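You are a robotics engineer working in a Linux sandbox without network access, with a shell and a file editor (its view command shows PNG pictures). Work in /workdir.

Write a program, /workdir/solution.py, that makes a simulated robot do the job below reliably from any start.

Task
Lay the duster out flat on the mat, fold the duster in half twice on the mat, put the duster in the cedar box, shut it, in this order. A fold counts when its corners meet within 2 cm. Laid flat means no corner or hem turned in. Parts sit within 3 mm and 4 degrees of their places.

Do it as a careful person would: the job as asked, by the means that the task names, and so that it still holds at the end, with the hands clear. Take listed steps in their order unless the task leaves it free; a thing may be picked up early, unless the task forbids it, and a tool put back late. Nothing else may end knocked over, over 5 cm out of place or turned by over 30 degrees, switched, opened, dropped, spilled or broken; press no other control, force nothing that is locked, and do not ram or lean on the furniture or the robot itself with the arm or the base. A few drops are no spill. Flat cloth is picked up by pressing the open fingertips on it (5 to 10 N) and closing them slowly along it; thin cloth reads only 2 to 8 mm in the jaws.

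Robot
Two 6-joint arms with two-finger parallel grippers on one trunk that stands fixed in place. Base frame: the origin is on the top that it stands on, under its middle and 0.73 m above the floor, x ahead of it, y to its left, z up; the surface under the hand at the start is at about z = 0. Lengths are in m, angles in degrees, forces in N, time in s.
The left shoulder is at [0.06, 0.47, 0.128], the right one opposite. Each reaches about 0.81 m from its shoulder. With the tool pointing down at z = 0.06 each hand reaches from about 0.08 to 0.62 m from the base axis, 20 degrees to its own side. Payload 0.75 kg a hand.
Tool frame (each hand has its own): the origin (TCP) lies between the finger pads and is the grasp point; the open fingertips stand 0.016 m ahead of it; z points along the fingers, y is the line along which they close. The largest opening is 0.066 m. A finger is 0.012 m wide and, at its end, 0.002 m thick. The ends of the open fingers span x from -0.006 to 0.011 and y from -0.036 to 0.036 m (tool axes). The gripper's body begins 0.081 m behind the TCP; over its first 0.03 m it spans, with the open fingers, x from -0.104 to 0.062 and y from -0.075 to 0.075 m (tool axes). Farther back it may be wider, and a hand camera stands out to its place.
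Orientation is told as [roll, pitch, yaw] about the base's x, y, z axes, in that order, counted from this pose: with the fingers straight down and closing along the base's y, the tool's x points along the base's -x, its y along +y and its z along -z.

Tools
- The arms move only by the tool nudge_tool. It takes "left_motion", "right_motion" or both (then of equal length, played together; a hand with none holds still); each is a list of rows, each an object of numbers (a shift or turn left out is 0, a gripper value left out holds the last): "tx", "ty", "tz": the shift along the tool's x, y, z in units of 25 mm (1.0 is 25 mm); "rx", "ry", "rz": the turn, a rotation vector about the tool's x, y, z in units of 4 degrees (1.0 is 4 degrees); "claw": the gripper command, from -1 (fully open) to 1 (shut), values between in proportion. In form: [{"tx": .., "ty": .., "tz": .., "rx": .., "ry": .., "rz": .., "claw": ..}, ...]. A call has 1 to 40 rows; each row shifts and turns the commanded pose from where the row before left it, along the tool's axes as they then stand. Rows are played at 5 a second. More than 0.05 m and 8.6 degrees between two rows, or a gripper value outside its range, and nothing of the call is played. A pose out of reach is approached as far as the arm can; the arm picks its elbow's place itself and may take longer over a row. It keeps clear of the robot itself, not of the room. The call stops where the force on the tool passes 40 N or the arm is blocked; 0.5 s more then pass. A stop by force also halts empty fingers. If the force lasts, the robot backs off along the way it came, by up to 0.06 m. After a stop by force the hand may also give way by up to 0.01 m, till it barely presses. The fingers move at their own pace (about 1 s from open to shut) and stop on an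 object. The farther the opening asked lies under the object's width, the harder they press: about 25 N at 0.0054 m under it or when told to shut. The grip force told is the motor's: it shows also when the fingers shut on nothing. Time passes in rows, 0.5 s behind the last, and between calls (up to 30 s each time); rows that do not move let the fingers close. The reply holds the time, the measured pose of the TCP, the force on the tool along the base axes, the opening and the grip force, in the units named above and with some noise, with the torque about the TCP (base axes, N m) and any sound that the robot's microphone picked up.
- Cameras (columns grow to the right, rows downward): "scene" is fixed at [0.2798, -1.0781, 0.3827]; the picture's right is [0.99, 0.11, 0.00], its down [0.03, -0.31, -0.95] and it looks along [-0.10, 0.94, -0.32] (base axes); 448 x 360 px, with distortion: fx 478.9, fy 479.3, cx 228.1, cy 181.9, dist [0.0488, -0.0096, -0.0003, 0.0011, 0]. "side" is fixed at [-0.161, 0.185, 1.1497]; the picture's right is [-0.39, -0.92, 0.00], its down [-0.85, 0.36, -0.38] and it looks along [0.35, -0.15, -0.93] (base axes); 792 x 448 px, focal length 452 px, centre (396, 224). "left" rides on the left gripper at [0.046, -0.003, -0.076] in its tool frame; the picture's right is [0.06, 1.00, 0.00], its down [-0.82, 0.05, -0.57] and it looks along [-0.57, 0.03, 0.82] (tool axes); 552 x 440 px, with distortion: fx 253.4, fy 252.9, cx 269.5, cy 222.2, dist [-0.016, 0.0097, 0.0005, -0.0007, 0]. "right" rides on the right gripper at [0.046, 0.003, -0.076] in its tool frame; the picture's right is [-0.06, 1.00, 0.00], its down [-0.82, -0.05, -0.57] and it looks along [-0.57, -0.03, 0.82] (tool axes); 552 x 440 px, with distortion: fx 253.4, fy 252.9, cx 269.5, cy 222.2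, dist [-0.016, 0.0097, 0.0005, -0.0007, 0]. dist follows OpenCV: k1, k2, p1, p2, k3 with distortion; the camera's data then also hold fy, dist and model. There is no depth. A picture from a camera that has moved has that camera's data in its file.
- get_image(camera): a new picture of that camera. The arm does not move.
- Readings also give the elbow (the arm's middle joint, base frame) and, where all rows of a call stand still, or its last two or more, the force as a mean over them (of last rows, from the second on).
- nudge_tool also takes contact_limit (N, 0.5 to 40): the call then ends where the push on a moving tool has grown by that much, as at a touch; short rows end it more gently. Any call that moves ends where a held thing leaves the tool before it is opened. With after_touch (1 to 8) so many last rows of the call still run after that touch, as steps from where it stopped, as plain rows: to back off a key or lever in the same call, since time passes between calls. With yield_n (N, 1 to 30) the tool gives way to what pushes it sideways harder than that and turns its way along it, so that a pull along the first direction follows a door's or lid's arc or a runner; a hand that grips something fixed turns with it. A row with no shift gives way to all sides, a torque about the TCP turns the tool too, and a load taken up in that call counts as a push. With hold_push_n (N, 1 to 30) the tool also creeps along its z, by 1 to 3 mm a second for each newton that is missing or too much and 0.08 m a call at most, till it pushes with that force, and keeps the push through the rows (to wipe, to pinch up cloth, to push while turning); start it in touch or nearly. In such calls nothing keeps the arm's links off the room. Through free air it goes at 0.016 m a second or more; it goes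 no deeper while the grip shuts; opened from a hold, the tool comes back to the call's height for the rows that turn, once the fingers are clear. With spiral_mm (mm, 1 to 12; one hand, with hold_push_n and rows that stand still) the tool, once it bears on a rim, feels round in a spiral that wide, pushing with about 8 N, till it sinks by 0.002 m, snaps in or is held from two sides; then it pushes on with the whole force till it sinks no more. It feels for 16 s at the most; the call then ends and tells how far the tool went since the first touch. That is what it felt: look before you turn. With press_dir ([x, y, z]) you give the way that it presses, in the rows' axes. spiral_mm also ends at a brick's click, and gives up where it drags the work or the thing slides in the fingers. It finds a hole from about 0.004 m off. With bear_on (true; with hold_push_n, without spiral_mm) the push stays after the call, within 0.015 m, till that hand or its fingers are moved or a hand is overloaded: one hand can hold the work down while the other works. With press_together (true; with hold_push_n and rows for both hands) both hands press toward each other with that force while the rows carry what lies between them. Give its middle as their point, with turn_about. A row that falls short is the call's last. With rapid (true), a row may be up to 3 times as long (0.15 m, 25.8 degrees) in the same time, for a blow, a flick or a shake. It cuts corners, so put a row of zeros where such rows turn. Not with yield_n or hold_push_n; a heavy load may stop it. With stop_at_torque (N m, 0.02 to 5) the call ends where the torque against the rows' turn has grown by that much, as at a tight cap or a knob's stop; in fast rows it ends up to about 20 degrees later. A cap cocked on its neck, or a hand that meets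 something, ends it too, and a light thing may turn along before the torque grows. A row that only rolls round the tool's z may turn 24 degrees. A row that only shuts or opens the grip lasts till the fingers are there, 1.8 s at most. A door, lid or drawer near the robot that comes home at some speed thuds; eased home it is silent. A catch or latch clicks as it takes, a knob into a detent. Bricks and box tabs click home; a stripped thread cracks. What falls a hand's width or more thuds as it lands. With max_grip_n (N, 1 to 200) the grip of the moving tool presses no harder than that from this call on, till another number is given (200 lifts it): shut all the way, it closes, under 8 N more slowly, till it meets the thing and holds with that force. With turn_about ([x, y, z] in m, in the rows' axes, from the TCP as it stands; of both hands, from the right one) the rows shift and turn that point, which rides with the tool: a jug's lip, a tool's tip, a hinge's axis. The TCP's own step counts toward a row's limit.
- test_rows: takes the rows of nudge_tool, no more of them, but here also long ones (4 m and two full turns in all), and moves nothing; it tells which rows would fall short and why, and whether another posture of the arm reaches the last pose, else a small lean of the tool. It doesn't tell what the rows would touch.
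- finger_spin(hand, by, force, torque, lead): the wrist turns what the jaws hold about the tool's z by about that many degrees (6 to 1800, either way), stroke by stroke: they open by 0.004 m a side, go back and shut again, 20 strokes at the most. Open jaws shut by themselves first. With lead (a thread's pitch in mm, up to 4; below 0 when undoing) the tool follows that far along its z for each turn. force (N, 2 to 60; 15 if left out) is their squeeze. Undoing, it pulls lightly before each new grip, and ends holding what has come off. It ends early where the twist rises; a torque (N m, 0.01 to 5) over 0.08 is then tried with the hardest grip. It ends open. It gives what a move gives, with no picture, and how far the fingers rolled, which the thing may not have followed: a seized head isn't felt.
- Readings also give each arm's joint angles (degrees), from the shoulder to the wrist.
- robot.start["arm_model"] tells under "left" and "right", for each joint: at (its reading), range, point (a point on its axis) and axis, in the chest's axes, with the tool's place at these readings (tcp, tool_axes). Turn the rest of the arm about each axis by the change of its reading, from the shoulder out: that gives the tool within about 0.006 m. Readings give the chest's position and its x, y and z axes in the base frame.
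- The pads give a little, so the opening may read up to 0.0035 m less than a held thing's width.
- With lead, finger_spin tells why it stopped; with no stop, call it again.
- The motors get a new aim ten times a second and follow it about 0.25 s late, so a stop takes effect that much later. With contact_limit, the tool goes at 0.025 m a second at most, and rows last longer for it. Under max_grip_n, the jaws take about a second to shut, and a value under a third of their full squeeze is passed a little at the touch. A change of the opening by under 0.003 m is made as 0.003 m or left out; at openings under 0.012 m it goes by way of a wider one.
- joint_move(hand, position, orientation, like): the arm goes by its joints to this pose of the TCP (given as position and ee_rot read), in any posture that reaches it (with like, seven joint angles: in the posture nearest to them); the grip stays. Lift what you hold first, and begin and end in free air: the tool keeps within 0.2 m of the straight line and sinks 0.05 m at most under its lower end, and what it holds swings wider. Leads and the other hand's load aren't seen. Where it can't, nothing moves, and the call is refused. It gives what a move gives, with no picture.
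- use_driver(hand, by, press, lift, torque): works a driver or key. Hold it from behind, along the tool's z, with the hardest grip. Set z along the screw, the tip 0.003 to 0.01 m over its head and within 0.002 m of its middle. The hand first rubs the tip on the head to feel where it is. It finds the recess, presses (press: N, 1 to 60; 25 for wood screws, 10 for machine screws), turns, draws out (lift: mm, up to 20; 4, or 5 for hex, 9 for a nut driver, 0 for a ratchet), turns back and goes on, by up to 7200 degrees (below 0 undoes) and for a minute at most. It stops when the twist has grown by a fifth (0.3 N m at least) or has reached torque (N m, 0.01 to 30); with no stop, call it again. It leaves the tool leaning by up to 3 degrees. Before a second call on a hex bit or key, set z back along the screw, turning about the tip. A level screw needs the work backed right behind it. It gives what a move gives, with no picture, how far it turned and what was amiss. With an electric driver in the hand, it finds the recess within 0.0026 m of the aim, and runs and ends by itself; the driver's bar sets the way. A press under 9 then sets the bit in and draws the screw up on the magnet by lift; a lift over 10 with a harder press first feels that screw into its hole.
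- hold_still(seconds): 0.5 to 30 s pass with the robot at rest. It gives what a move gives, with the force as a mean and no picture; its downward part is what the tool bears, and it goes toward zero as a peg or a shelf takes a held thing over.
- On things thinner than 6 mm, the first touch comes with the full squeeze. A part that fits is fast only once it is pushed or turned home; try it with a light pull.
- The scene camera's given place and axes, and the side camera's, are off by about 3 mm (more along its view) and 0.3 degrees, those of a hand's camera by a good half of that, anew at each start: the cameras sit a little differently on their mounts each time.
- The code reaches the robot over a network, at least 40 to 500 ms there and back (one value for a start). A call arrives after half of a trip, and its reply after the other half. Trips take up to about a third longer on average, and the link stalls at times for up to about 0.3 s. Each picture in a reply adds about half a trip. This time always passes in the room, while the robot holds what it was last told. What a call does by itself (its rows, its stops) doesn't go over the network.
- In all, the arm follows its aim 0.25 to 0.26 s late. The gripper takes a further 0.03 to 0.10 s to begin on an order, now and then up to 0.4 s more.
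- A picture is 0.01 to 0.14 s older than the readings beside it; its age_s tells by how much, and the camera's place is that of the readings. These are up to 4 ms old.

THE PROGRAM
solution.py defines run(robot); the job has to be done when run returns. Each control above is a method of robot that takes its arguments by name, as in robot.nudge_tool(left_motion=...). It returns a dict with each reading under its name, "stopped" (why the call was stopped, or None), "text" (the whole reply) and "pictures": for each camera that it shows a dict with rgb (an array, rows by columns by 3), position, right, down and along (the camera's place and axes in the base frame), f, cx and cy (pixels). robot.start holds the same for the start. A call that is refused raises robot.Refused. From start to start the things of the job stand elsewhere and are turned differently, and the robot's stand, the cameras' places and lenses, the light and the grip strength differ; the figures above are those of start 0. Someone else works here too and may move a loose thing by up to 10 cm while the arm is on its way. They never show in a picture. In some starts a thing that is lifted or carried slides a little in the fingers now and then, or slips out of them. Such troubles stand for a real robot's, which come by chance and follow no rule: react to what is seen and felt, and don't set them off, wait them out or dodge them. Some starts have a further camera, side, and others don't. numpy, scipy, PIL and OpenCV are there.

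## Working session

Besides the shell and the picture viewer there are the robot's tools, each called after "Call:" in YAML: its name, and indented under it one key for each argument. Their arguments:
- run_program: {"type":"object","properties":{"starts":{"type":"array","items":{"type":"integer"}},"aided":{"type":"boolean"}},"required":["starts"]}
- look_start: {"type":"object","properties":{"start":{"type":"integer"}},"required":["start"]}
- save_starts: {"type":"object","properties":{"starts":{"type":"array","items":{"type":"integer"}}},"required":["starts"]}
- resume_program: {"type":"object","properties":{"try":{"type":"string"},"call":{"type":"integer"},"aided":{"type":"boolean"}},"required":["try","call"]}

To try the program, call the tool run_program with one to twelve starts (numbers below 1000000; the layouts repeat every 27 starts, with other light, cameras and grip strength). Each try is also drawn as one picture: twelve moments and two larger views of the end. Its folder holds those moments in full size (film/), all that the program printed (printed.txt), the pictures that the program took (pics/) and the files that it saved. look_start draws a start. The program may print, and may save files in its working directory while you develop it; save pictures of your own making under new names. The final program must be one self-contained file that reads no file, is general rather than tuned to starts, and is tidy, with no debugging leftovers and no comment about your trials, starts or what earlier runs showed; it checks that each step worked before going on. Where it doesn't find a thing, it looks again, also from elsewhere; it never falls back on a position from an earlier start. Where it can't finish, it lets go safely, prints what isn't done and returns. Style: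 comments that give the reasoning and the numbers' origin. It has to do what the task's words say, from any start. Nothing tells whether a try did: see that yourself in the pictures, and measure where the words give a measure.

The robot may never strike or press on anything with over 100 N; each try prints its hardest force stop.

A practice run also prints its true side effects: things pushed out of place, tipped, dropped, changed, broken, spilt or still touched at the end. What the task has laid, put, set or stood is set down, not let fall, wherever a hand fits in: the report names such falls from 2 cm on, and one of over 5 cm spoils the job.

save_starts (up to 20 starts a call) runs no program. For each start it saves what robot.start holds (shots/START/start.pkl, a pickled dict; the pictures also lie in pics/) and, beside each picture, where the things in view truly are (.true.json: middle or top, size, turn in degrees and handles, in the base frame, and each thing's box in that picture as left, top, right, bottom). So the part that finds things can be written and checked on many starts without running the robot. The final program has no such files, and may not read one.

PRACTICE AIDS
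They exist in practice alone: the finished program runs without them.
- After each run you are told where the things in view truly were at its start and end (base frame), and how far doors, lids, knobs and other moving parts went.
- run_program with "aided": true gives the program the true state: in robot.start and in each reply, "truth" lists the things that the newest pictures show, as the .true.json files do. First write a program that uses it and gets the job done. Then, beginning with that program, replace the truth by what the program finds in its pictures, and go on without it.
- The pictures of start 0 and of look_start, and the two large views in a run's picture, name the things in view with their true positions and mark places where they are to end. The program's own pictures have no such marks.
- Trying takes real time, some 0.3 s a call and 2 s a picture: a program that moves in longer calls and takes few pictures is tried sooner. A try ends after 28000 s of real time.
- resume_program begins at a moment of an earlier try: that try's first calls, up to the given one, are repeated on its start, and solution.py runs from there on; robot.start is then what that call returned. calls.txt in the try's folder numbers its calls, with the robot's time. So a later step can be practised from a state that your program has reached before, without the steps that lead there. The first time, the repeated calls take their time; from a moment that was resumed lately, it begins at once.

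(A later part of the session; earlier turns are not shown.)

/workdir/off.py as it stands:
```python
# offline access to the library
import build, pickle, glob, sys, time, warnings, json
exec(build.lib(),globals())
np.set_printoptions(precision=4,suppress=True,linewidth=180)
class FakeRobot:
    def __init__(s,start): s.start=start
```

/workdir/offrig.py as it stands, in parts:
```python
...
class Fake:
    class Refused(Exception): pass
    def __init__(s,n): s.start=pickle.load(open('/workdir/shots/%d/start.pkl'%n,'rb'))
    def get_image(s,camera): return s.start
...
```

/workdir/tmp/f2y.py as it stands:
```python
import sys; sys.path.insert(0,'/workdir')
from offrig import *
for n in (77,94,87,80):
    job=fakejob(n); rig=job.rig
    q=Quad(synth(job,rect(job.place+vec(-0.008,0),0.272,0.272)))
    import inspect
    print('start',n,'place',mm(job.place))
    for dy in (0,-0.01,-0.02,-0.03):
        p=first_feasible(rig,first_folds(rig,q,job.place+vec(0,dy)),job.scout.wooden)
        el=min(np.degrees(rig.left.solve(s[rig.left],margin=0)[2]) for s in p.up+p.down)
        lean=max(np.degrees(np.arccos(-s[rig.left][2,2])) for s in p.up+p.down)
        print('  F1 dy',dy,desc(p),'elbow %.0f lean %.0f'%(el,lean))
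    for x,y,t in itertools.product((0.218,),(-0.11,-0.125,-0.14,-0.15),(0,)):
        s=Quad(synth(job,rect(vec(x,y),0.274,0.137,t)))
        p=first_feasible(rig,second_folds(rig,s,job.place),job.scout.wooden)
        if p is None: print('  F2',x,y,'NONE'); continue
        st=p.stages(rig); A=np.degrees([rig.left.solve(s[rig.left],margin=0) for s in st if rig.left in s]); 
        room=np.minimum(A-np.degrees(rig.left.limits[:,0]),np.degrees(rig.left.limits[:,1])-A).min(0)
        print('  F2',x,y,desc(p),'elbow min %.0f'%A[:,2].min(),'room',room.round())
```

```bash
cd /workdir; ls shots; sed -i "s#s.start=pickle.load(open('/workdir/shots/%d/start.pkl'%n,'rb'))#s.start=pickle.load(open('/workdir/shots/19/start.pkl','rb')); s.start['arm_model']=pickle.load(open('/workdir/tmp/cal%d.pkl'%n,'rb'))[2]#" offrig.py; python3 tmp/f2y.py
```

```text
0
1
10
11
12
13
14
15
16
17
18
19
2
20
21
22
23
24
25
26
27
28
29
3
30
31
32
33
34
35
36
37
38
39
4
5
6
7
8
9
start 77 place [218, -147]
  F1 dy 0 [('l', [207, -33], -90, 10), ('r', [207, -261], 90, 10)] [214, -232][214, -52] elbow 21 lean 41
  F1 dy -0.01 [('l', [207, -33], -90, 10), ('r', [207, -261], 90, 10)] [214, -242][214, -62] elbow 23 lean 44
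  F1 dy -0.02 [('l', [207, -33], -90, 10), ('r', [207, -261], 90, 10)] [214, -252][214, -72] elbow 23 lean 46
  F1 dy -0.03 [('l', [207, -33], -90, 10), ('r', [207, -261], 90, 10)] [214, -262][214, -82] elbow 23 lean 49
  F2 0.218 -0.11 [('l', [314, -49], 0, 30)] 00 elbow min 45 room [ 99.  21.  43. 119.  41.  22.]
  F2 0.218 -0.125 [('l', [314, -64], 0, 30)] 00 elbow min 34 room [ 99.  17.  32. 121.  40.  24.]
  F2 0.218 -0.14 [('l', [314, -79], 0, 36)] 00 elbow min 22 room [ 97.   9.  20. 124.  40.  27.]
  F2 0.218 -0.15 NONE
start 94 place [221, -150]
  F1 dy 0 [('l', [209, -36], -90, 10), ('r', [209, -264], 90, 10)] [217, -235][217, -55] elbow 24 lean 41
  F1 dy -0.01 [('l', [209, -36], -90, 10), ('r', [209, -264], 90, 10)] [217, -245][217, -65] elbow 21 lean 44
  F1 dy -0.02 [('l', [209, -36], -90, 10), ('r', [209, -264], 90, 10)] [217, -255][217, -75] elbow 22 lean 46
  F1 dy -0.03 [('l', [209, -36], -90, 10), ('r', [209, -264], 90, 10)] [217, -265][217, -85] elbow 22 lean 49
  F2 0.218 -0.11 [('l', [314, -49], 0, 30)] 00 elbow min 46 room [100.  22.  44. 118.  40.  21.]
  F2 0.218 -0.125 [('l', [314, -64], 0, 30)] 00 elbow min 36 room [100.  18.  34. 120.  39.  23.]
  F2 0.218 -0.14 [('l', [314, -79], 0, 36)] 00 elbow min 25 room [ 98.  11.  23. 122.  39.  26.]
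  F2 0.218 -0.15 NONE
start 87 place [220, -141]
  F1 dy 0 [('l', [209, -27], -90, 10), ('r', [209, -255], 90, 10)] [216, -226][216, -46] elbow 27 lean 41
  F1 dy -0.01 [('l', [209, -27], -90, 10), ('r', [209, -255], 90, 10)] [216, -236][216, -56] elbow 21 lean 44
  F1 dy -0.02 [('l', [209, -27], -90, 10), ('r', [209, -255], 90, 10)] [216, -246][216, -66] elbow 21 lean 44
  F1 dy -0.03 [('l', [209, -27], -90, 10), ('r', [209, -255], 90, 10)] [216, -256][216, -76] elbow 22 lean 46
  F2 0.218 -0.11 [('l', [314, -49], 0, 30)] 00 elbow min 43 room [100.  21.  41. 115.  41.  20.]
  F2 0.218 -0.125 [('l', [314, -64], 0, 30)] 00 elbow min 32 room [100.  16.  30. 117.  40.  22.]
  F2 0.218 -0.14 [('l', [314, -79], 0, 36)] 00 elbow min 16 room [ 98.   7.  14. 119.  40.  25.]
  F2 0.218 -0.15 NONE
start 80 place [214, -148]
  F1 dy 0 [('l', [203, -34], -90, 10), ('r', [203, -262], 90, 10)] [210, -233][210, -53] elbow 21 lean 41
  F1 dy -0.01 [('l', [203, -34], -90, 10), ('r', [203, -262], 90, 10)] [210, -243][210, -63] elbow 23 lean 43
  F1 dy -0.02 [('l', [203, -34], -90, 10), ('r', [203, -262], 90, 10)] [210, -253][210, -73] elbow 24 lean 46
  F1 dy -0.03 [('l', [203, -34], -90, 10), ('r', [203, -262], 90, 10)] [210, -263][210, -83] elbow 26 lean 49
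  F2 0.218 -0.11 [('l', [314, -49], 0, 30)] 00 elbow min 44 room [ 99.  21.  42. 120.  42.  22.]
  F2 0.218 -0.125 [('l', [314, -64], 0, 30)] 00 elbow min 33 room [ 98.  16.  31. 123.  41.  25.]
  F2 0.218 -0.14 [('l', [314, -79], 0, 36)] 00 elbow min 19 room [ 96.   8.  17. 124.  41.  28.]
  F2 0.218 -0.15 NONE
```

```bash
cd /workdir; cat tmp/ev.py; cd tmp; python3 ev.py 2>&1 | tail -70
```

```text
from ds import *
C=pickle.load(open('/workdir/tmp/cases.pkl','rb'))
class O: pass
def quad(c):
    o=O(); o.rim=c['rim']; o.height=c['height']; return Quad(o)
def views(c): return [view_of_look(c['dir']+'/look%03d.pkl'%k) for k in c['looks']]
if __name__=='__main__':
  for c in C:
    if c['tag']!='F1' or not 0.45<c['open']<0.6: continue
    q=quad(c); t=c['truth']; o=np.argsort(t[:,0]); s=[]
    for pr in (o[:2],o[2:]):
        a,b=t[pr[np.argsort(t[pr,2])]]; s.append('%2d %s'%(norm(a-b)*1000,mm(b-a)))
    print('%-12s'%c['name'],'near %-18s far %-18s'%tuple(s),'sides',mm(q.sides),'blunt',mm(q.blunt),'stray',mm(q.stray),q.is_folded(STRIP),len(c['looks']))
084:37 F1    near 12 [8, -3, 9]      far  5 [3, -5, 1]      sides [272, 135, 281, 135] blunt [2, 6, 1, 3] stray 4 True 1
084:39 F1    near 10 [3, -2, 10]     far  5 [1, -5, 1]      sides [269, 138, 277, 135] blunt [5, 3, 2, 1] stray 3 True 1
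084:42 F1    near  6 [0, -6, 2]      far 10 [-1, -6, 8]     sides [273, 136, 272, 136] blunt [4, 1, 1, 12] stray 15 False 1
084:43 F1    near  2 [1, -2, 2]      far 13 [-6, -8, 9]     sides [267, 142, 277, 139] blunt [3, 5, 2, 3] stray 3 True 2
084:44 F1    near  9 [-9, 1, 2]      far 10 [-6, -3, 8]     sides [274, 138, 271, 137] blunt [4, 4, 3, 1] stray 3 True 2
084:45 F1    near  3 [2, -2, 2]      far  9 [1, -9, 2]      sides [265, 136, 277, 135] blunt [2, 1, 1, 2] stray 3 True 2
084:46 F1    near  5 [4, -4, 0]      far  4 [0, -4, 3]      sides [269, 135, 276, 136] blunt [3, 4, 4, 4] stray 3 True 2
084:47 F1    near  6 [-6, -1, 1]     far 11 [-10, -4, 3]    sides [272, 138, 276, 134] blunt [3, 5, 1, 2] stray 3 True 2
085:43 F1    near  2 [1, -2, 2]      far 13 [-6, -8, 9]     sides [268, 137, 275, 137] blunt [4, 4, 2, 4] stray 3 True 2
091:49 F1    near  7 [2, -2, 7]      far 30 [23, -20, 0]    sides [263, 137, 267, 136] blunt [4, 4, 10, 2] stray 8 True 2
091:50 F1    near 10 [8, -6, 4]      far 21 [6, -21, 0]     sides [273, 135, 266, 138] blunt [9, 4, 15, 4] stray 13 False 2
091:51 F1    near  4 [-4, -1, 2]     far 10 [0, -8, 7]      sides [272, 138, 273, 139] blunt [6, 5, 3, 4] stray 5 True 2
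091:52 F1    near  5 [-5, 1, 1]      far 13 [-9, -10, 2]    sides [273, 135, 273, 136] blunt [4, 9, 1, 6] stray 7 True 1
091:53 F1    near  7 [-7, 0, 3]      far 14 [-11, -2, 10]   sides [274, 137, 267, 137] blunt [4, 8, 1, 3] stray 5 True 1
091:54 F1    near 10 [3, -6, 8]      far  9 [1, -9, 2]      sides [264, 140, 279, 136] blunt [2, 1, 1, 3] stray 2 True 2
091:56 F1    near  3 [3, -2, 1]      far 16 [-7, -4, 14]    sides [266, 138, 273, 135] blunt [4, 8, 3, 2] stray 5 True 2
091:57 F1    near 13 [-1, 5, 12]     far 13 [-9, -1, 10]    sides [267, 139, 274, 137] blunt [2, 3, 7, 3] stray 6 True 2
091:58 F1    near  3 [-2, -2, 2]     far  7 [1, -5, 5]      sides [269, 135, 274, 136] blunt [3, 3, 4, 4] stray 3 True 2
091:58 F1    near  2 [-1, 0, 2]      far  8 [0, -4, 7]      sides [267, 138, 280, 138] blunt [2, 2, 2, 3] stray 2 True 2
091:59 F1    near 10 [-7, -8, 2]     far 11 [-7, -7, 5]     sides [275, 139, 266, 135] blunt [4, 6, 0, 1] stray 4 True 2
095:60 F1    near  7 [-4, -1, 6]     far 14 [-5, -8, 11]    sides [268, 135, 275, 136] blunt [5, 6, 3, 2] stray 6 True 2
095:61 F1    near 11 [1, -5, 10]     far 17 [-9, -6, 14]    sides [274, 135, 276, 136] blunt [6, 9, 3, 3] stray 8 True 2
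095:62 F1    near  4 [0, -3, 4]      far  3 [3, 2, 1]       sides [268, 133, 276, 135] blunt [4, 3, 3, 3] stray 5 True 2
095:63 F1    near  6 [-6, -3, 2]     far 12 [8, 10, 0]      sides [276, 133, 274, 136] blunt [4, 9, 1, 6] stray 7 True 2
095:65 F1    near  8 [7, 0, 4]       far 25 [16, -20, 0]    sides [273, 136, 274, 136] blunt [6, 6, 5, 3] stray 5 True 2
095:67 F1    near 18 [5, 6, 17]      far  6 [4, -5, 1]      sides [267, 141, 279, 140] blunt [4, 3, 3, 3] stray 3 True 2
095:68 F1    near  4 [0, -4, 2]      far 13 [-7, -5, 11]    sides [267, 136, 277, 137] blunt [2, 4, 3, 2] stray 4 True 2
095:69 F1    near 20 [2, -20, 0]     far 11 [0, -7, 9]      sides [268, 137, 270, 131] blunt [4, 5, 1, 1] stray 5 True 2
095:71 F1    near  4 [-3, -3, 1]     far  7 [2, 7, 0]       sides [265, 138, 279, 136] blunt [3, 2, 1, 4] stray 5 True 2
097:72 F1    near  3 [2, -2, 1]      far  6 [6, 0, 3]       sides [274, 134, 277, 136] blunt [4, 6, 9, 6] stray 7 True 1
097:74 F1    near  6 [-6, -1, 2]     far  9 [-6, -6, 5]     sides [273, 139, 277, 134] blunt [1, 5, 1, 4] stray 3 True 2
097:76 F1    near 16 [12, -10, 5]    far 26 [-14, -23, 1]   sides [279, 134, 280, 133] blunt [8, 15, 11, 4] stray 13 False 2
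097:77 F1    near  3 [-2, 2, 1]      far  8 [1, 8, 0]       sides [265, 138, 277, 135] blunt [4, 2, 1, 3] stray 5 True 1
097:78 F1    near  7 [-7, -1, 2]     far 13 [-5, -12, 4]    sides [278, 139, 276, 136] blunt [4, 6, 0, 1] stray 4 True 2
097:79 F1    near  6 [-6, -2, 2]     far  9 [-6, -7, 2]     sides [275, 137, 274, 138] blunt [4, 7, 3, 4] stray 5 True 2
097:80 F1    near  2 [-1, -1, 2]     far  7 [-3, -6, 3]     sides [269, 135, 273, 137] blunt [4, 2, 1, 2] stray 3 True 2
097:81 F1    near  8 [-8, -1, 1]     far 10 [7, 8, 0]       sides [274, 135, 274, 136] blunt [2, 9, 3, 4] stray 6 True 2
097:82 F1    near  9 [-7, 0, 6]      far  8 [-5, -6, 3]     sides [273, 139, 274, 137] blunt [3, 6, 1, 3] stray 4 True 2
097:83 F1    near  7 [-7, -2, 1]     far  7 [-5, -5, 1]     sides [269, 137, 276, 133] blunt [2, 3, 1, 3] stray 3 True 2
103:84 F1    near 21 [-8, -20, 4]    far  8 [1, 8, 0]       sides [271, 139, 281, 137] blunt [4, 3, 2, 3] stray 3 True 2
103:85 F1    near 13 [1, 1, 13]      far  8 [0, -8, 1]      sides [267, 140, 276, 138] blunt [5, 3, 1, 5] stray 4 True 2
103:86 F1    near  5 [-2, -2, 5]     far 11 [-6, -10, 2]    sides [269, 136, 277, 136] blunt [4, 6, 3, 4] stray 4 True 1
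103:87 F1    near 10 [-10, -2, 2]    far 13 [-10, -7, 5]    sides [275, 138, 275, 137] blunt [2, 7, 2, 3] stray 5 True 2
103:88 F1    near  8 [-8, -1, 2]     far 12 [-7, -10, 4]    sides [275, 136, 274, 139] blunt [2, 7, 2, 3] stray 6 True 2
103:89 F1    near  9 [9, 2, 0]       far 23 [12, 20, 3]     sides [281, 139, 273, 135] blunt [5, 14, 1, 2] stray 12 False 2
103:90 F1    near  4 [2, -2, 4]      far 11 [2, 11, 0]      sides [269, 134, 278, 138] blunt [3, 3, 1, 4] stray 3 True 1
103:91 F1    near  7 [5, -5, 1]      far  5 [1, -5, 1]      sides [268, 140, 281, 137] blunt [4, 4, 5, 3] stray 3 True 2
103:92 F1    near 11 [10, -3, 5]     far 17 [14, -10, 0]    sides [273, 134, 277, 135] blunt [5, 4, 6, 3] stray 4 True 2
103:93 F1    near 11 [1, 5, 10]      far  8 [2, -8, 0]      sides [275, 135, 278, 134] blunt [6, 4, 1, 2] stray 4 True 1
103:94 F1    near  8 [8, -2, 1]      far  5 [3, -4, 1]      sides [274, 136, 274, 135] blunt [5, 5, 3, 2] stray 3 True 1
103:95 F1    near  3 [2, -3, 0]      far  5 [3, -4, 2]      sides [269, 138, 274, 135] blunt [4, 2, 3, 2] stray 4 True 2
```

```bash
cd /workdir; for d in runs/103_start* runs/106_start87 runs/107_start94 runs/107_start77; do awk -v d=$d '/^ACT nip/{f=1} /^ACT bite/{if(f)print d,s; f=0; s=""} f&&/ l [0-9]+ \[/{match($0,/F \[[^]]*\]/); split(substr($0,RSTART+3,RLENGTH-4),a,","); s=s" "a[3]}' $d/log.txt; done; echo; grep -hE "^ACT (corner|ends|hem|flip|F1|fetch) True" runs/09[157]_start*/log.txt runs/10[37]_start*/log.txt | grep -oE "\[[0-9, ]+\]" | tr -d '[],' | tr ' ' '\n' | sort -n | awk '{a[NR]=$1} END{print NR,a[1],a[int(NR/2)],a[int(NR*0.99)],a[NR-3],a[NR-2],a[NR-1],a[NR]}'
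```

```text
runs/103_start84   1.2  0.6  3.3  6.2  6.8  5.1  4.4  3.77
runs/103_start86   2.7  1.7  3.0  3.9  3.9  3.3  3.8  2.98
runs/103_start87   0.3  4.0  5.0  5.6  4.1  4.8  3.1  3.13
runs/103_start88   2.7  2.8  4.9  3.9  4.5  2.6  2.0  2.65
runs/103_start90   3.2  2.6  2.8  3.3  2.9  2.8  2.1  2.42
runs/103_start91   4.6  0.4  2.0  1.6  1.8  2.1  2.7  2.44
runs/103_start93   2.4  2.2  4.6  2.6  3.7  3.5  2.9  2.21
runs/103_start94   3.5  3.4  3.2  2.8  3.0  3.3  2.0  2.4
runs/103_start95   2.4  3.0  3.4  3.6  3.2  3.3  3.7  2.37
runs/106_start87   1.6  0.2  4.2  4.9  4.2  6.9  4.2  3.6  3.85
runs/107_start94 
runs/107_start94   2.1  3.1  2.0  4.7  4.6  3.9  2.6  2.1  2.52
runs/107_start77   2.9  2.5  6.7  14.3  17.2  -0.3  -0.27  -5.9
runs/107_start77   6.5  4.6  15.0  29.5  2.1  -0.88  -6.3

813 8 25 48 123 131 132 132
```

```bash
cd /workdir && wc -l src/* && cat src/90_job.py
```

```text
    96 src/10_base.py
   287 src/20_arm.py
    82 src/30_view.py
   172 src/40_mat.py
   222 src/50_cloth.py
   124 src/55_box.py
   176 src/58_scout.py
   329 src/60_hands.py
   130 src/70_flat.py
   233 src/75_fold.py
    60 src/80_lid.py
   313 src/90_job.py
  2224 total
# ---------------------------------------------------------------- the job

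# A lay takes 40 s, and a round of laying out, folding and stowing 400 s or more.
MOST_TIME = 3000        # seconds; no lay is begun after that
MOST_ROUNDS = 12


class Job:
    STEPS = ("lay the duster out flat", "fold it once", "fold it again", "put it in the box", "shut the box")

    def __init__(self, robot):
        self.rig = Rig(robot)
        self.scout = Scout(self.rig)
        self.chance = np.random.default_rng(0)
        self.done = 0                       # how many of the steps hold
        self.last_seen = self.box = None
        self.hem_laid = 0.0                 # the bearing of the hem that was laid last
        self.relaid = False                 # whether the cloth lay open even before that
        self.ironed = []                    # where corners have been ironed since the last lay

    @property
    def place(self):
        """The flat duster's middle: as near as the mast allows, and wholly on the mat."""
        return self.scout.on_mat(0.06, -0.015)

    def step_done(self):
        print(f"{self.rig.time:.0f} s: done and checked: {self.STEPS[self.done]}.")
        self.done += 1

    def lowest(self, place):
        return LID_ON_BOX + 0.016 if self.scout.wooden(place) else 0.015

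    def let_go(self):
        let_go(self.rig, self.rig.arms, self.lowest)

    def look(self, radius=0.19, height=0.003):
        outline = self.scout.duster(self.last_seen, radius, height)
        self.last_seen = outline.middle
        return outline

    def cloth_at_box(self, view):
        outline = Outline(self.box[0], BOX_FLOOR + 0.006, self.scout.wooden)
        outline.add(view)
        return None if outline.mask is None else outline.close()

    def box_seen(self, view):
        """Cloth that hangs over the rim hides the box's shape, and so shows that it still stands there."""
        found = box_in(view)
        if found or self.box is None:
            return found
        cloth = self.cloth_at_box(view)
        inside = cloth and self.within_box(cloth.rim)
        return self.box if cloth and inside.min() < -0.004 and inside.max() > -0.01 else None

    def find_box(self):
        self.box = self.scout.find("box", self.box_seen, [] if self.box is None else [self.box[0]])

    def within_box(self, places):
        """How far these places lie inside the box's walls."""
        middle, yaw = self.box
        return BOX_INNER / 2 - np.abs((places - middle) @ spin("z", yaw)[:2, :2]).max(-1)

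    def shift_onto_mat(self, quad):
        """The shift that puts all corners 6 mm inside the mat's edge; zero if they are on it."""
        corners, room = self.scout.from_mat(quad.corners), MAT_SIZE / 2
        if np.abs(corners).max() < room - 0.002:
            return vec(0, 0)
        shift = np.minimum(room - 0.008 - corners.max(0), 0) + np.maximum(0.008 - room - corners.min(0), 0)
        return self.scout.calibration.mat[:2, :2] @ shift

    # ------------------------------------------------------------ laying out

    def fetches(self, outline):
        """Plans that bring the cloth back to the mat from the box or from its board."""
        self.find_box()
        places, depth = outline.chart.places[outline.mask], outline.depth[outline.mask]
        # The open fingers need 35 mm to the walls, on either side of them.
        free = np.abs(self.within_box(places) + 0.004) > 0.04
        spot = places[np.argmax(np.minimum(depth, 0.03) + 0.03 * free)]
        floor = BOX_FLOOR if self.scout.wooden(spot) else 0.0
        for turn in (0, 90):
            yield from one_handed(self.rig.left, spot, heading(self.box[1] + turn), self.place, floor)

    def ways_to_spread(self, outline, history, flip):
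        """The next moves, best first, as (kind, plans).

        Hung by a corner, the heap shows the corner across from it.  Hung by those two, it shows a
        whole hem.  Hung by a hem, it opens; each further hem takes out what the last one left.
        """
        rig, lays = self.rig, [None] + [kind for kind in history if kind not in ("missed", "slide", "iron")]
        last, place = lays[-1], self.place + vec(0, self.chance.uniform(-0.005, 0.005))
        stuck = lays[-3:] == ["hem"] * 3 and outline.openness < 0.8
        deep = last == "hem" and outline.openness < 0.62
        if (last in ("ends", "hem") or outline.openness > 0.7) and not stuck:
            hems = []
            for doubt, first, end in outline.hems():
                way = bearing(outline.rim[end] - outline.rim[first])
                if last == "ends":
                    # That lay leaves a triangle: its far side is a bend, its left side a single hem.
                    doubt += 9 * (abs(wrap(way - 90)) < 20) - 3 * (abs(wrap(way + 135)) < 30)
                elif last in ("hem", "flip") and outline.openness < 0.95:
                    # The hem that was just laid keeps what its pinches have caught.
                    doubt += 1.5 * (abs(wrap(way - self.hem_laid)) < 45)
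                # A lay toward the robot is the longer one, and drags the cloth smooth.  A flip leaves
                # the held hem turned in, so it goes outward for such a lay to follow.
                for outward, facing, cost in ((flip, -90, 0), (not flip, 90, 2)):
                    if doubt < 4.5 and abs(wrap(way - facing)) < MOST_TURN:
                        hems.append((doubt + cost, first, end, outward))
            for doubt, first, end, outward in sorted(hems):
                # With the best hem out of reach, the cloth goes where both hands reach all of it.
                goal = place + (doubt > min(hems)[0] + 0.7 and not outward) * vec(0.05, 0.065)
                yield "flip" if flip else "hem", lays_by_a_hem(rig, outline, goal, first, end, outward, flip, deep)
        # Pinched across its weave, cloth may shear instead of rising, so a miss is not repeated as it was.
        skew = 35 * (history[-1:] == ["missed"])
        if last == "corner" or (last != "ends" and outline.openness > 0.45):
            yield "ends", lays_by_both_ends(rig, outline, place, skew)
        yield "corner", lays_by_a_corner(rig, outline, place, skew)

    def is_laid(self, quad):
        return quad.is_flat() and not self.shift_onto_mat(quad).any()

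    def times_ironed(self, corner):
        return sum(norm(corner - done) < 0.05 for done in self.ironed)

    def ways_to_finish(self, quad, history):
        """The moves for a cloth that lies open, but with ripples, a curled corner or over the mat's edge."""
        if quad.is_rippled() and not self.is_laid(quad) and history[-3:] != ["slide"] * 3:
            # Once it slides, it springs back into shape; if it lies in its place, it is slid away and back.
            shift = self.shift_onto_mat(quad)
            yield "slide", slides(self.rig, quad, shift if norm(shift) > 0.02 * (not quad.is_flat()) else vec(0.03, 0))
        for index in np.argsort(-quad.blunt):
            times = self.times_ironed(quad.corners[index])
            # A large flap may fall open by its weight in a further lay.
            curled = quad.is_open() and 0.008 < quad.blunt[index] and (quad.blunt[index] < 0.024 or self.relaid)
            # A corner that merely stands up would be tucked in by the fold.
            if (curled and times == 0) or (self.is_laid(quad) and times < 2 and quad.stands_up(index)):
                self.ironed.append(quad.corners[index])
                yield "iron", irons(self.rig, quad, index)

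    def next_move(self, quad, history):
        """The kind of the next move and its plan; None once the cloth lies flat on the mat."""
        outline = quad.outline
        self.scout.rest()
        if self.scout.wooden(outline.chart.places[outline.mask]).mean() < 0.5:
            # A corner that ironing has not opened is curled under the cloth.
            flip = quad.is_open() and any(map(self.times_ironed, quad.corners[quad.blunt > 0.009]))
            moves = self.ways_to_finish(quad, history)
            if history[-2:] == ["missed"] * 2 and not self.is_laid(quad):
                moves = [("corner", lays_from_anywhere(self.rig, outline, self.place, self.chance))]
            elif not self.is_laid(quad):
                moves = itertools.chain(moves, self.ways_to_spread(outline, history, flip))
            for kind, makers in moves:
                plan = first_feasible(self.rig, makers, self.scout.wooden)
                if plan:
                    return kind, plan
        if self.is_laid(quad):
            return None
        plan = first_feasible(self.rig, self.fetches(outline))
        if plan is None:
            raise Trouble("no hand can take hold of the duster where it lies")
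        return "fetch", plan

    def make_move(self, kind, plan):
        """Tells what became of the move: its kind, 'missed' or 'lost'."""
        if kind in ("slide", "iron"):
            plan.carry(self.rig)
            return kind
        if not plan.take(self.rig):
            return "missed"
        self.last_seen, self.ironed = self.place, []
        # A hem is laid briskly, so that the far corners keep trailing.
        if not plan.carry(self.rig, 0.4 if kind in ("hem", "flip") else 0.22):
            return "lost"
        if kind in ("hem", "flip"):
            self.hem_laid = 90 * np.sign(plan.end[0] - plan.start[0])
            smooth_and_let_go(self.rig, plan.turned, plan.bite)
        return kind

    def lay_out(self):
        history, self.ironed = [], []
        while True:
            quad = Quad(self.look())
            if self.is_laid(quad):
                quad = self.scout.inspect(quad)
            move = self.next_move(quad, history)
            if move is None:
                return quad
            if self.rig.time > MOST_TIME:
                raise Trouble("the duster does not lie flat, and the time is up")
            if move[0] not in ("slide", "iron"):
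                self.relaid = quad.is_open()
            try:
                history.append(self.make_move(*move))
            except Trouble:
                history.append("missed")
            self.let_go()

    # ------------------------------------------------------------ folding and stowing

    def attempt(self, plan):
        """True if the hands got hold of the cloth and kept it to the end."""
        try:
            return plan.take(self.rig) and plan.carry(self.rig)
        except Trouble:
            return False

    def fold(self, quad, folds, before, after):
        """Folds a cloth that measures 'before' into one that measures 'after'."""
        for _ in range(3):
            self.scout.rest()
            plan = first_feasible(self.rig, folds(self.rig, quad, self.place), self.scout.wooden)
            if plan is None:
                raise Trouble("the hands cannot fold the duster where it lies")
            if self.attempt(plan):
                self.last_seen = self.place + vec(-0.03 * (after == PACKET), 0.035)
            self.let_go()
            quad = Quad(self.look(0.17, 0.005))
            if quad.is_folded(after) and norm(self.shift_onto_mat(quad)) < 0.02:
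                return quad
            if not quad.is_folded(before):
                break
        raise Trouble("the fold's corners do not meet")

    def stow(self, packet):
        for nip in NIPS:
            self.find_box()
            self.scout.rest()
            plan = first_feasible(self.rig, stows(self.rig, packet, self.box, nip))
            if plan is None:
                raise Trouble("the hands cannot take the folded duster where it lies")
            if self.attempt(plan):
                return self.check_stowed()
            self.let_go()
            packet = Quad(self.look(0.12, 0.005))
            if not packet.is_folded(PACKET) or self.scout.wooden(packet.middle):
                break
        raise Trouble("the folded duster was not carried to the box")

    def check_stowed(self):
        self.find_box()
        self.last_seen = self.box[0]
        outline = self.cloth_at_box(self.rig.left.view)
        if outline is None or self.within_box(outline.rim).min() < -0.004:
            raise Trouble("the duster is not wholly in the box")
        if not Quad(outline).is_folded(PACKET, arched=True):
            raise Trouble("the duster came unfolded in the box")

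    def fold_into_box(self):
        """A step that fails has spoiled the ones before it, so they are done again."""
        for rounds_left in reversed(range(MOST_ROUNDS)):
            try:
                self.done = 0
                quad = self.lay_out()
                self.step_done()
                quad = self.fold(quad, first_folds, SQUARE, STRIP)
                self.step_done()
                quad = self.fold(quad, second_folds, STRIP, PACKET)
                self.step_done()
                self.stow(quad)
                self.step_done()
                return
            except Trouble as trouble:
                if not rounds_left or self.rig.time > MOST_TIME:
                    raise
                print(f"{self.rig.time:.0f} s: starting over, as {trouble}.")
                self.let_go()

    # ------------------------------------------------------------ shutting

    def lid_seen(self, view):
        """The lid's middle, its yaw, and the height of its upper face: on the board or on the box."""
        for height in (LID_ON_BOARD, LID_ON_BOX):
            found = lid_in(view, height)
            if found and abs(found[2]) < 0.02:
                return found[0], found[1], height + found[2]
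        return None

    def shut(self):
        guesses = []
        for _ in range(6):
            middle, yaw, height = self.scout.find("lid", self.lid_seen, guesses)
            on_box = height > (LID_ON_BOARD + LID_ON_BOX) / 2
            # A lid whose plug has not entered stands 3 mm or more too high.
            if on_box and height < LID_ON_BOX + 0.002 and norm(middle - self.box[0]) < 0.006:
                self.step_done()
                return
            level = max(height, LID_ON_BOX) if on_box else LID_ON_BOARD
            plan = first_feasible(self.rig, (lambda: Shut(self.rig.left, (middle, yaw), level, self.box, hand_yaw)
                                             for hand_yaw in (-45, -70, -20, 0, -90)))
            if plan is None:
                raise Trouble("the hand cannot take the lid where it lies")
            plan.carry(self.rig)
            guesses = [self.box[0], middle]
        raise Trouble("the lid does not go home")

    def withdraw(self):
        self.let_go()
        self.scout.rest()


def run(robot):
    job = Job(robot)
    try:
        job.scout.calibrate()
        job.fold_into_box()
        job.shut()
        print("Done: the duster is folded twice and lies in the shut box.")
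    except Trouble as trouble:
        print(f"Gave up: {trouble}.  Not done: {'; '.join(Job.STEPS[job.done:])}.")
    try:
        job.withdraw()
    except Trouble as trouble:
        print(f"The hands could not be drawn back: {trouble}.")
```

```bash
cd /workdir && cat src/75_fold.py
```

```text
# ---------------------------------------------------------------- plans for folding and stowing

def first_folds(rig, flat, place):
    """Pinched up by the middles of its side hems, the cloth hangs in two equal halves: that is the fold.

    The hands then turn a quarter and lay it over to the left.  They lean outward just enough to
    pinch at the same time: one pinch alone would pull the cloth askew.
    """
    right, left = flat.at(0.5, 0), flat.at(0.5, 1)
    along = unit(left - right)
    spots = left - 0.022 * along, right + 0.022 * along
    for end_y, way, crease, lean in itertools.product((0.095, 0.075, 0.055), (0.18, 0.16), (180, 0), (10, 13)):
        # The lower half goes round the outside of the bend, so it is given 7 mm more than the upper one.
        grips = {arm: Grip(spot + 0.0035 * heading(crease), attitude(bearing(along) + 90 + 90 * side_of(arm), lean))
                 for arm, spot in zip(rig.arms, spots)}
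        end = place + vec(-0.004, end_y)
        if hands_gap(*(grip.pose(0.005) for grip in grips.values())) >= HANDS_APART:
            # The cloth is let down till its corners touch before it moves on.  They are then dragged
            # over the mat for 4 cm, which keeps the lower ones from being rolled under.
            yield lambda: Lay(grips, 0.044, 0.13, end - vec(0, way), end, wrap(crease - bearing(along)), drop=0.022)


class TurnOver:
    """A plan for the second fold: the strip's far end is turned over onto its near end.

    A pinch from above would leave the lower layer behind, and a finger pushed under the cloth would
    shift it.  So the left hand pinches the crease, which joins the layers, and lifts it until the far
    end stands on its hems like a ramp.  The right hand's jaws go round the ramp's foot.  The ramp is
    lowered onto one finger while the other rolls on top, and they take the corners by their faces.
    """

    BITE = 0.03
    # The holds, as distances from the far edge and from the strip's side.
    CREASE_HOLD, CORNER_HOLD = (0.04, 0.022), (0.03, 0.03)
    # The stiff crease holds the upper half back and to the right, and the beak draws the corners
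    # along as it leaves.  So each hand goes this much farther toward the robot and to the left.
    CREASE_LAG, CORNER_LAG = (0.0, 0.008), (0.006, 0.005)
    # The left fingertips on their way up: how far they have gone toward the hems, their height and tilt.
    RAMP = ((0.0, 0.015, 0), (0.005, 0.03, 25), (0.015, 0.055, 25), (0.03, 0.078, 20), (0.047, 0.093, 12))
    # The right hand's inner fingertip as the ramp comes down: its distances from where the far edge
    # and the hems lay, and its height; then the hand's heading, tilt and roll.
    ROLL = ((0.009, 0.056, 0.016, 170, 46, 10), (0.011, 0.043, 0.013, 164, 48, 35),
            (0.014, 0.032, 0.011, 157, 49, 62), (0.019, 0.026, 0.009, 150, 50, 90))

    def __init__(self, rig, strip, near_end, lean):
        left, right = rig.arms
        ahead = self.ahead = unit(strip.at(1, 0.5) - strip.at(0, 0.5))
        aside = self.aside = across(ahead)
        yaw = bearing(ahead)

        def tilted(tilt, turn, lean):
            return rotation(-vec(ahead, 0) * np.radians(tilt)) @ attitude(yaw + turn, lean)

        # The strip is first drawn ahead, so that the left hand ends clear of the mast.
        self.drag = ahead * max(0.01, near_end - strip.at(0, 1)[0])
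        self.target = strip.at(0, 0) + self.drag
        self.starts, self.ends = {}, {}
        for arm, side, (depth, inset), (back, over) in ((left, 1, self.CREASE_HOLD, self.CREASE_LAG),
                                                        (right, 0, self.CORNER_HOLD, self.CORNER_LAG)):
            inward = -side_of(arm) * inset * aside
            self.starts[arm] = strip.at(1, side) - depth * ahead + inward
            self.ends[arm] = strip.at(0, side) + self.drag + (depth - back) * ahead + inward + over * aside
        # The inner finger stays put, while the outer one pushes the crease up against it.
        self.grips = {left: Grip(self.starts[left] + aside * self.BITE / 2, attitude(yaw, lean), -aside).anchored()}
        self.lift = [tip_pose(vec(self.starts[left] - way * aside, height), tilted(tilt, 0, lean))
                     for way, height, tilt in self.RAMP]
        roll = [skimming(strip.at(1, 0) - depth * ahead + inset * aside, beak(heading(yaw + turn), tilt, -roll),
                         FULL_OPENING, height) for depth, inset, height, turn, tilt, roll in self.ROLL]
        self.before = shifted(roll[0], vec(0.04 * ahead, 0.002))
        self.lowering = [dict(zip(rig.arms, poses)) for poses in zip(self.lift[::-1], roll)]
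        # Each hand's axes at the turn's start, top and end.  Both keep their wrists outward.
        self.axes = {left: (tilted(25, 0, lean), tilted(0, -90, 44), tilted(35, -180, 20)),
                     right: (roll[-1][:3, :3], tilted(0, 90, 38), beak(heading(yaw + 30), 45, 90))}
        self.heights = {left: (0.03, 0.02), right: (0.02, 0.012)}

    def arc(self, shares, shift=0.0):
        """Stages of the turn.  It is flatter than a half circle, so the cloth never pulls taut."""
        stages = []
        for share in shares:
            stages.append({})
            for arm, axes in self.axes.items():
                start, end = self.starts[arm] + self.drag, self.ends[arm] + shift
                half = int(share > 0.5)
                R = between(pose_of(0, axes[half]), pose_of(0, axes[half + 1]), 2 * share - half)[:3, :3]
                height = np.interp(share, (0, 1), self.heights[arm]) + 0.33 * norm(end - start) * np.sin(np.pi * share)
                stages[-1][arm] = tip_pose(vec(start + (end - start) * (1 - np.cos(np.pi * share)) / 2, height), R)
        return stages

    def reach_in(self, rig):
        return rig.route({rig.right: shifted(self.before, vec(-0.02 * self.aside, 0.05))}) + [{rig.right: self.before}]

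    def stages(self, rig):
        lift = [{rig.left: pose} for pose in self.lift]
        return (approach(rig, hover(self.grips)) + lift[:1] + self.reach_in(rig) + lift[1:] + self.lowering
                + self.arc(np.linspace(0, 1, 9)))

    def take(self, rig):
        left, right = rig.arms
        if (not pinch(rig, self.grips, self.BITE) or rig.move({left: self.lift[0]}, speed=0.06)
                or rig.follow(self.reach_in(rig), speed=0.2) or rig.move({left: self.lift[1:]}, speed=0.08)):
            return False
        rig.settle({left: self.lift[-1], right: self.before}, within=0.002, tries=2)
        # Each aim stays ahead of its hand by what friction and weight hold the hand back.
        leads = {arm: arm.aim @ inverse(arm.pose) for arm in rig.arms}
        for stages in (self.lowering[:1], self.lowering[1:]):
            if rig.follow([{arm: leads[arm] @ pose for arm, pose in stage.items()} for stage in stages], speed=0.06):
                return False
        rig.settle(self.lowering[-1], within=0.003, tries=1)
        # Two flat layers read 2.4 mm, and one reads half of that.
        if shut_beak(rig, right) and holding([left]) and right.width > 0.0017:
            return True
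        draw_out(rig, [right])
        return False

    def near_corner(self, rig, expected):
        """How far the near corner lies from its planned place: the stiff crease pushes it about."""
        shift = corner_shift(rig.look(rig.right), self.target, -self.ahead - self.aside)
        return expected if shift is None else shift

    def carry(self, rig):
        """True if the cloth stayed in both hands until it lay."""
        if rig.follow(self.arc(np.linspace(0, 0.87, 8)), speed=0.1) or not holding(rig.arms):
            return False
        # Following the near corner pushes it a little farther, so it is looked at twice.
        shift = self.near_corner(rig, vec(0, 0))
        rig.follow(self.arc([0.87], shift), speed=0.06)
        last, = self.arc([1.0], self.near_corner(rig, shift))
        rig.move(last, speed=0.06)
        rig.settle(last, tries=2)
        draw_out(rig, rig.arms)
        return True


def second_folds(rig, strip, place):
    for near_end, lean in itertools.product((-0.105, -0.09), (30, 36)):
        yield lambda: TurnOver(rig, strip, place[0] + near_end, lean)


class Stow:
    """A plan: the left hand takes the packet well inside its left side and lays it into the box.

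    Held on a crease, the layers would fan out as they hang; held far from both creases, they cannot.
    But cloth does not slide up a finger.  So the right hand first nips the closed corner, which stands
    off the mat, and lifts it: the left hand's finger then gets under that side without touching it.
    """

    OPENING, LIFT = 0.04, 0.055             # of the right hand
    # The left hand's lower fingertip on its way under the packet, as (distance outside it, height).
    # Above 6 mm it may pass between the packet's halves, and below 2 mm it digs into the mat.
    RUN = ((0.028, 0.012), (0.025, 0.0075), (0.017, 0.0045), (0.004, 0.004), (-0.01, 0.004), (-0.024, 0.0045))
    # It enters at this share of the way from the corner on the mat to the nip; nearer, the side sags too low.
    SHARE = 0.54
    # The fingertips' way down, as (distance past the box's middle, height).  The packet hangs 0.09 m
    # below them: its low end brushes over the rim, and so trails when it lands.
    WAY_IN = ((-0.12, 0.19), (-0.12, 0.16), (-0.08, 0.135), (-0.045, 0.105), (-0.015, 0.072), (0.005, 0.047),
              (0.02, 0.035))

    def __init__(self, rig, packet, box, skew, height, least_nip):
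        ahead, out = unit(packet.at(1, 0.5) - packet.at(0, 0.5)), unit(packet.at(1, 1) - packet.middle)
        aside, yaw = across(ahead), bearing(ahead)
        reach = packet.outline.rim @ out
        corner = packet.outline.rim[reach > reach.max() - 0.015].mean(0)
        corner = corner + out * (reach.max() - corner @ out)
        R, self.least_nip = beak(heading(yaw + 180 - skew), 45, -90), least_nip
        self.before = {rig.right: skimming(corner + 0.012 * out, R, self.OPENING, 0.012)}
        self.nip = [skimming(corner + way * out, R, self.OPENING, height) for way in (0.012, -0.018)]
        # As it lifts, the right hand swings its wrist out of the left one's way, and draws the packet 1 cm along.
        self.lift = tip_pose(vec(corner - 0.024 * out, self.LIFT), beak(heading(yaw + 165 - skew), 68, -90))
        self.foot, self.outward = packet.at(0, 1) + 0.01 * out, aside - ahead
        edge, R = self.foot + self.SHARE * (tip_of(self.lift)[:2] - self.foot), beak(-aside, 45, 90)
        self.lookout = {rig.left: skimming(edge + 0.036 * aside - 0.012 * ahead, R, FULL_OPENING, 0.025)}
        self.run = [skimming(edge + way * aside, R, FULL_OPENING, height) for way, height in self.RUN]
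        inward, held = heading(yaw + 90 + wrap(box[1] - yaw, 90)), tip_of(self.run[-1])[:2]
        middle = box[0] + 0.005 * across(inward)    # the hold lies that far beyond the middle of the side
        way_in = [tip_pose(vec(middle + way * inward, height), beak(-inward, 35, 90)) for way, height in self.WAY_IN]
        self.way = [tip_pose(vec(held - 0.005 * aside, 0.06), R), tip_pose(vec(held - 0.03 * aside, 0.13), R),
                    tip_pose(vec((held + tip_of(way_in[0])[:2]) / 2, 0.185), R)] + way_in

    def stages(self, rig):
        left, right = rig.arms
        return (approach(rig, self.before) + [{right: self.lift}] + approach(rig, self.lookout)
                + [{left: self.run[-1]}, {right: shifted(self.lift, -0.05 * self.lift[:3, 2])}]
                + [{left: pose} for pose in self.way])

    def bite(self, rig):
        """The left hand goes under the lifted side and shuts."""
        arm = rig.left
        come_to(rig, self.lookout, FULL_OPENING)
        shift = corner_shift(rig.look(arm), self.foot, self.outward)
        if shift is None:
            return
        # Each step puts right what friction made the last one miss.
        goals = [pose[:3, 3] + vec((1 - self.SHARE) * shift, 0) for pose in self.run]
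        if not any(rig.move({arm: shifted(arm.aim, goal - arm.pose[:3, 3])}, speed=0.04) for goal in goals):
            for _ in range(3):
                if not rig.play({arm: [(None, now) for now in vec(np.linspace(arm.width, 0, 8)[1:], 0, 0)]}):
                    break
        # All four layers read 3 mm or more, and the upper half alone 2.4 mm.
        if not 0.0027 < arm.width < 0.012:
            draw_out(rig, [arm])

    def take(self, rig):
        right = rig.right
        come_to(rig, self.before, self.OPENING)
        # The pads give 1 mm under a squeeze of 30 N.
        if (scoop(rig, right, *self.nip) and right.width + right.squeeze / 30000 > self.least_nip
                and not rig.move({right: self.lift}, speed=0.06) and holding([right])):
            rig.settle({right: self.lift}, tries=1)
            self.bite(rig)
        draw_out(rig, [right])
        return holding([rig.left])

    def carry(self, rig):
        """True if the packet stayed in the hand until it lay in the box."""
        arm = rig.left
        rig.travel({rig.right: resting_pose(rig.right)})
        if rig.move({arm: self.way}, speed=0.1) or not holding([arm]):
            return False
        pose = arm.aim
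        upward = pose[:3, 1] * np.sign(pose[2, 1])
        rig.play({arm: [(shifted(pose, upward * opening / 2), opening) for opening in (0.007, 0.014, 0.02, 0.02)]})
        rig.move({arm: [shifted(arm.aim, -pose[:3, 2] * way) for way in (0.03, 0.1)]}, speed=0.07)
        return True


# The attempts at the nip, as (the fingertip's height, the least thickness that will do).  A nip under
# 3.8 mm has only the upper half, so the next goes lower; under 3 mm the fingertip may stick on the mat.
NIPS = ((0.004, 0.0038), (0.003, 0.0038), (0.003, 0.003), (0.004, 0.0))


def stows(rig, packet, box, nip):
    for skew in (15, 25, 35):
        yield lambda: Stow(rig, packet, box, skew, *nip)
```

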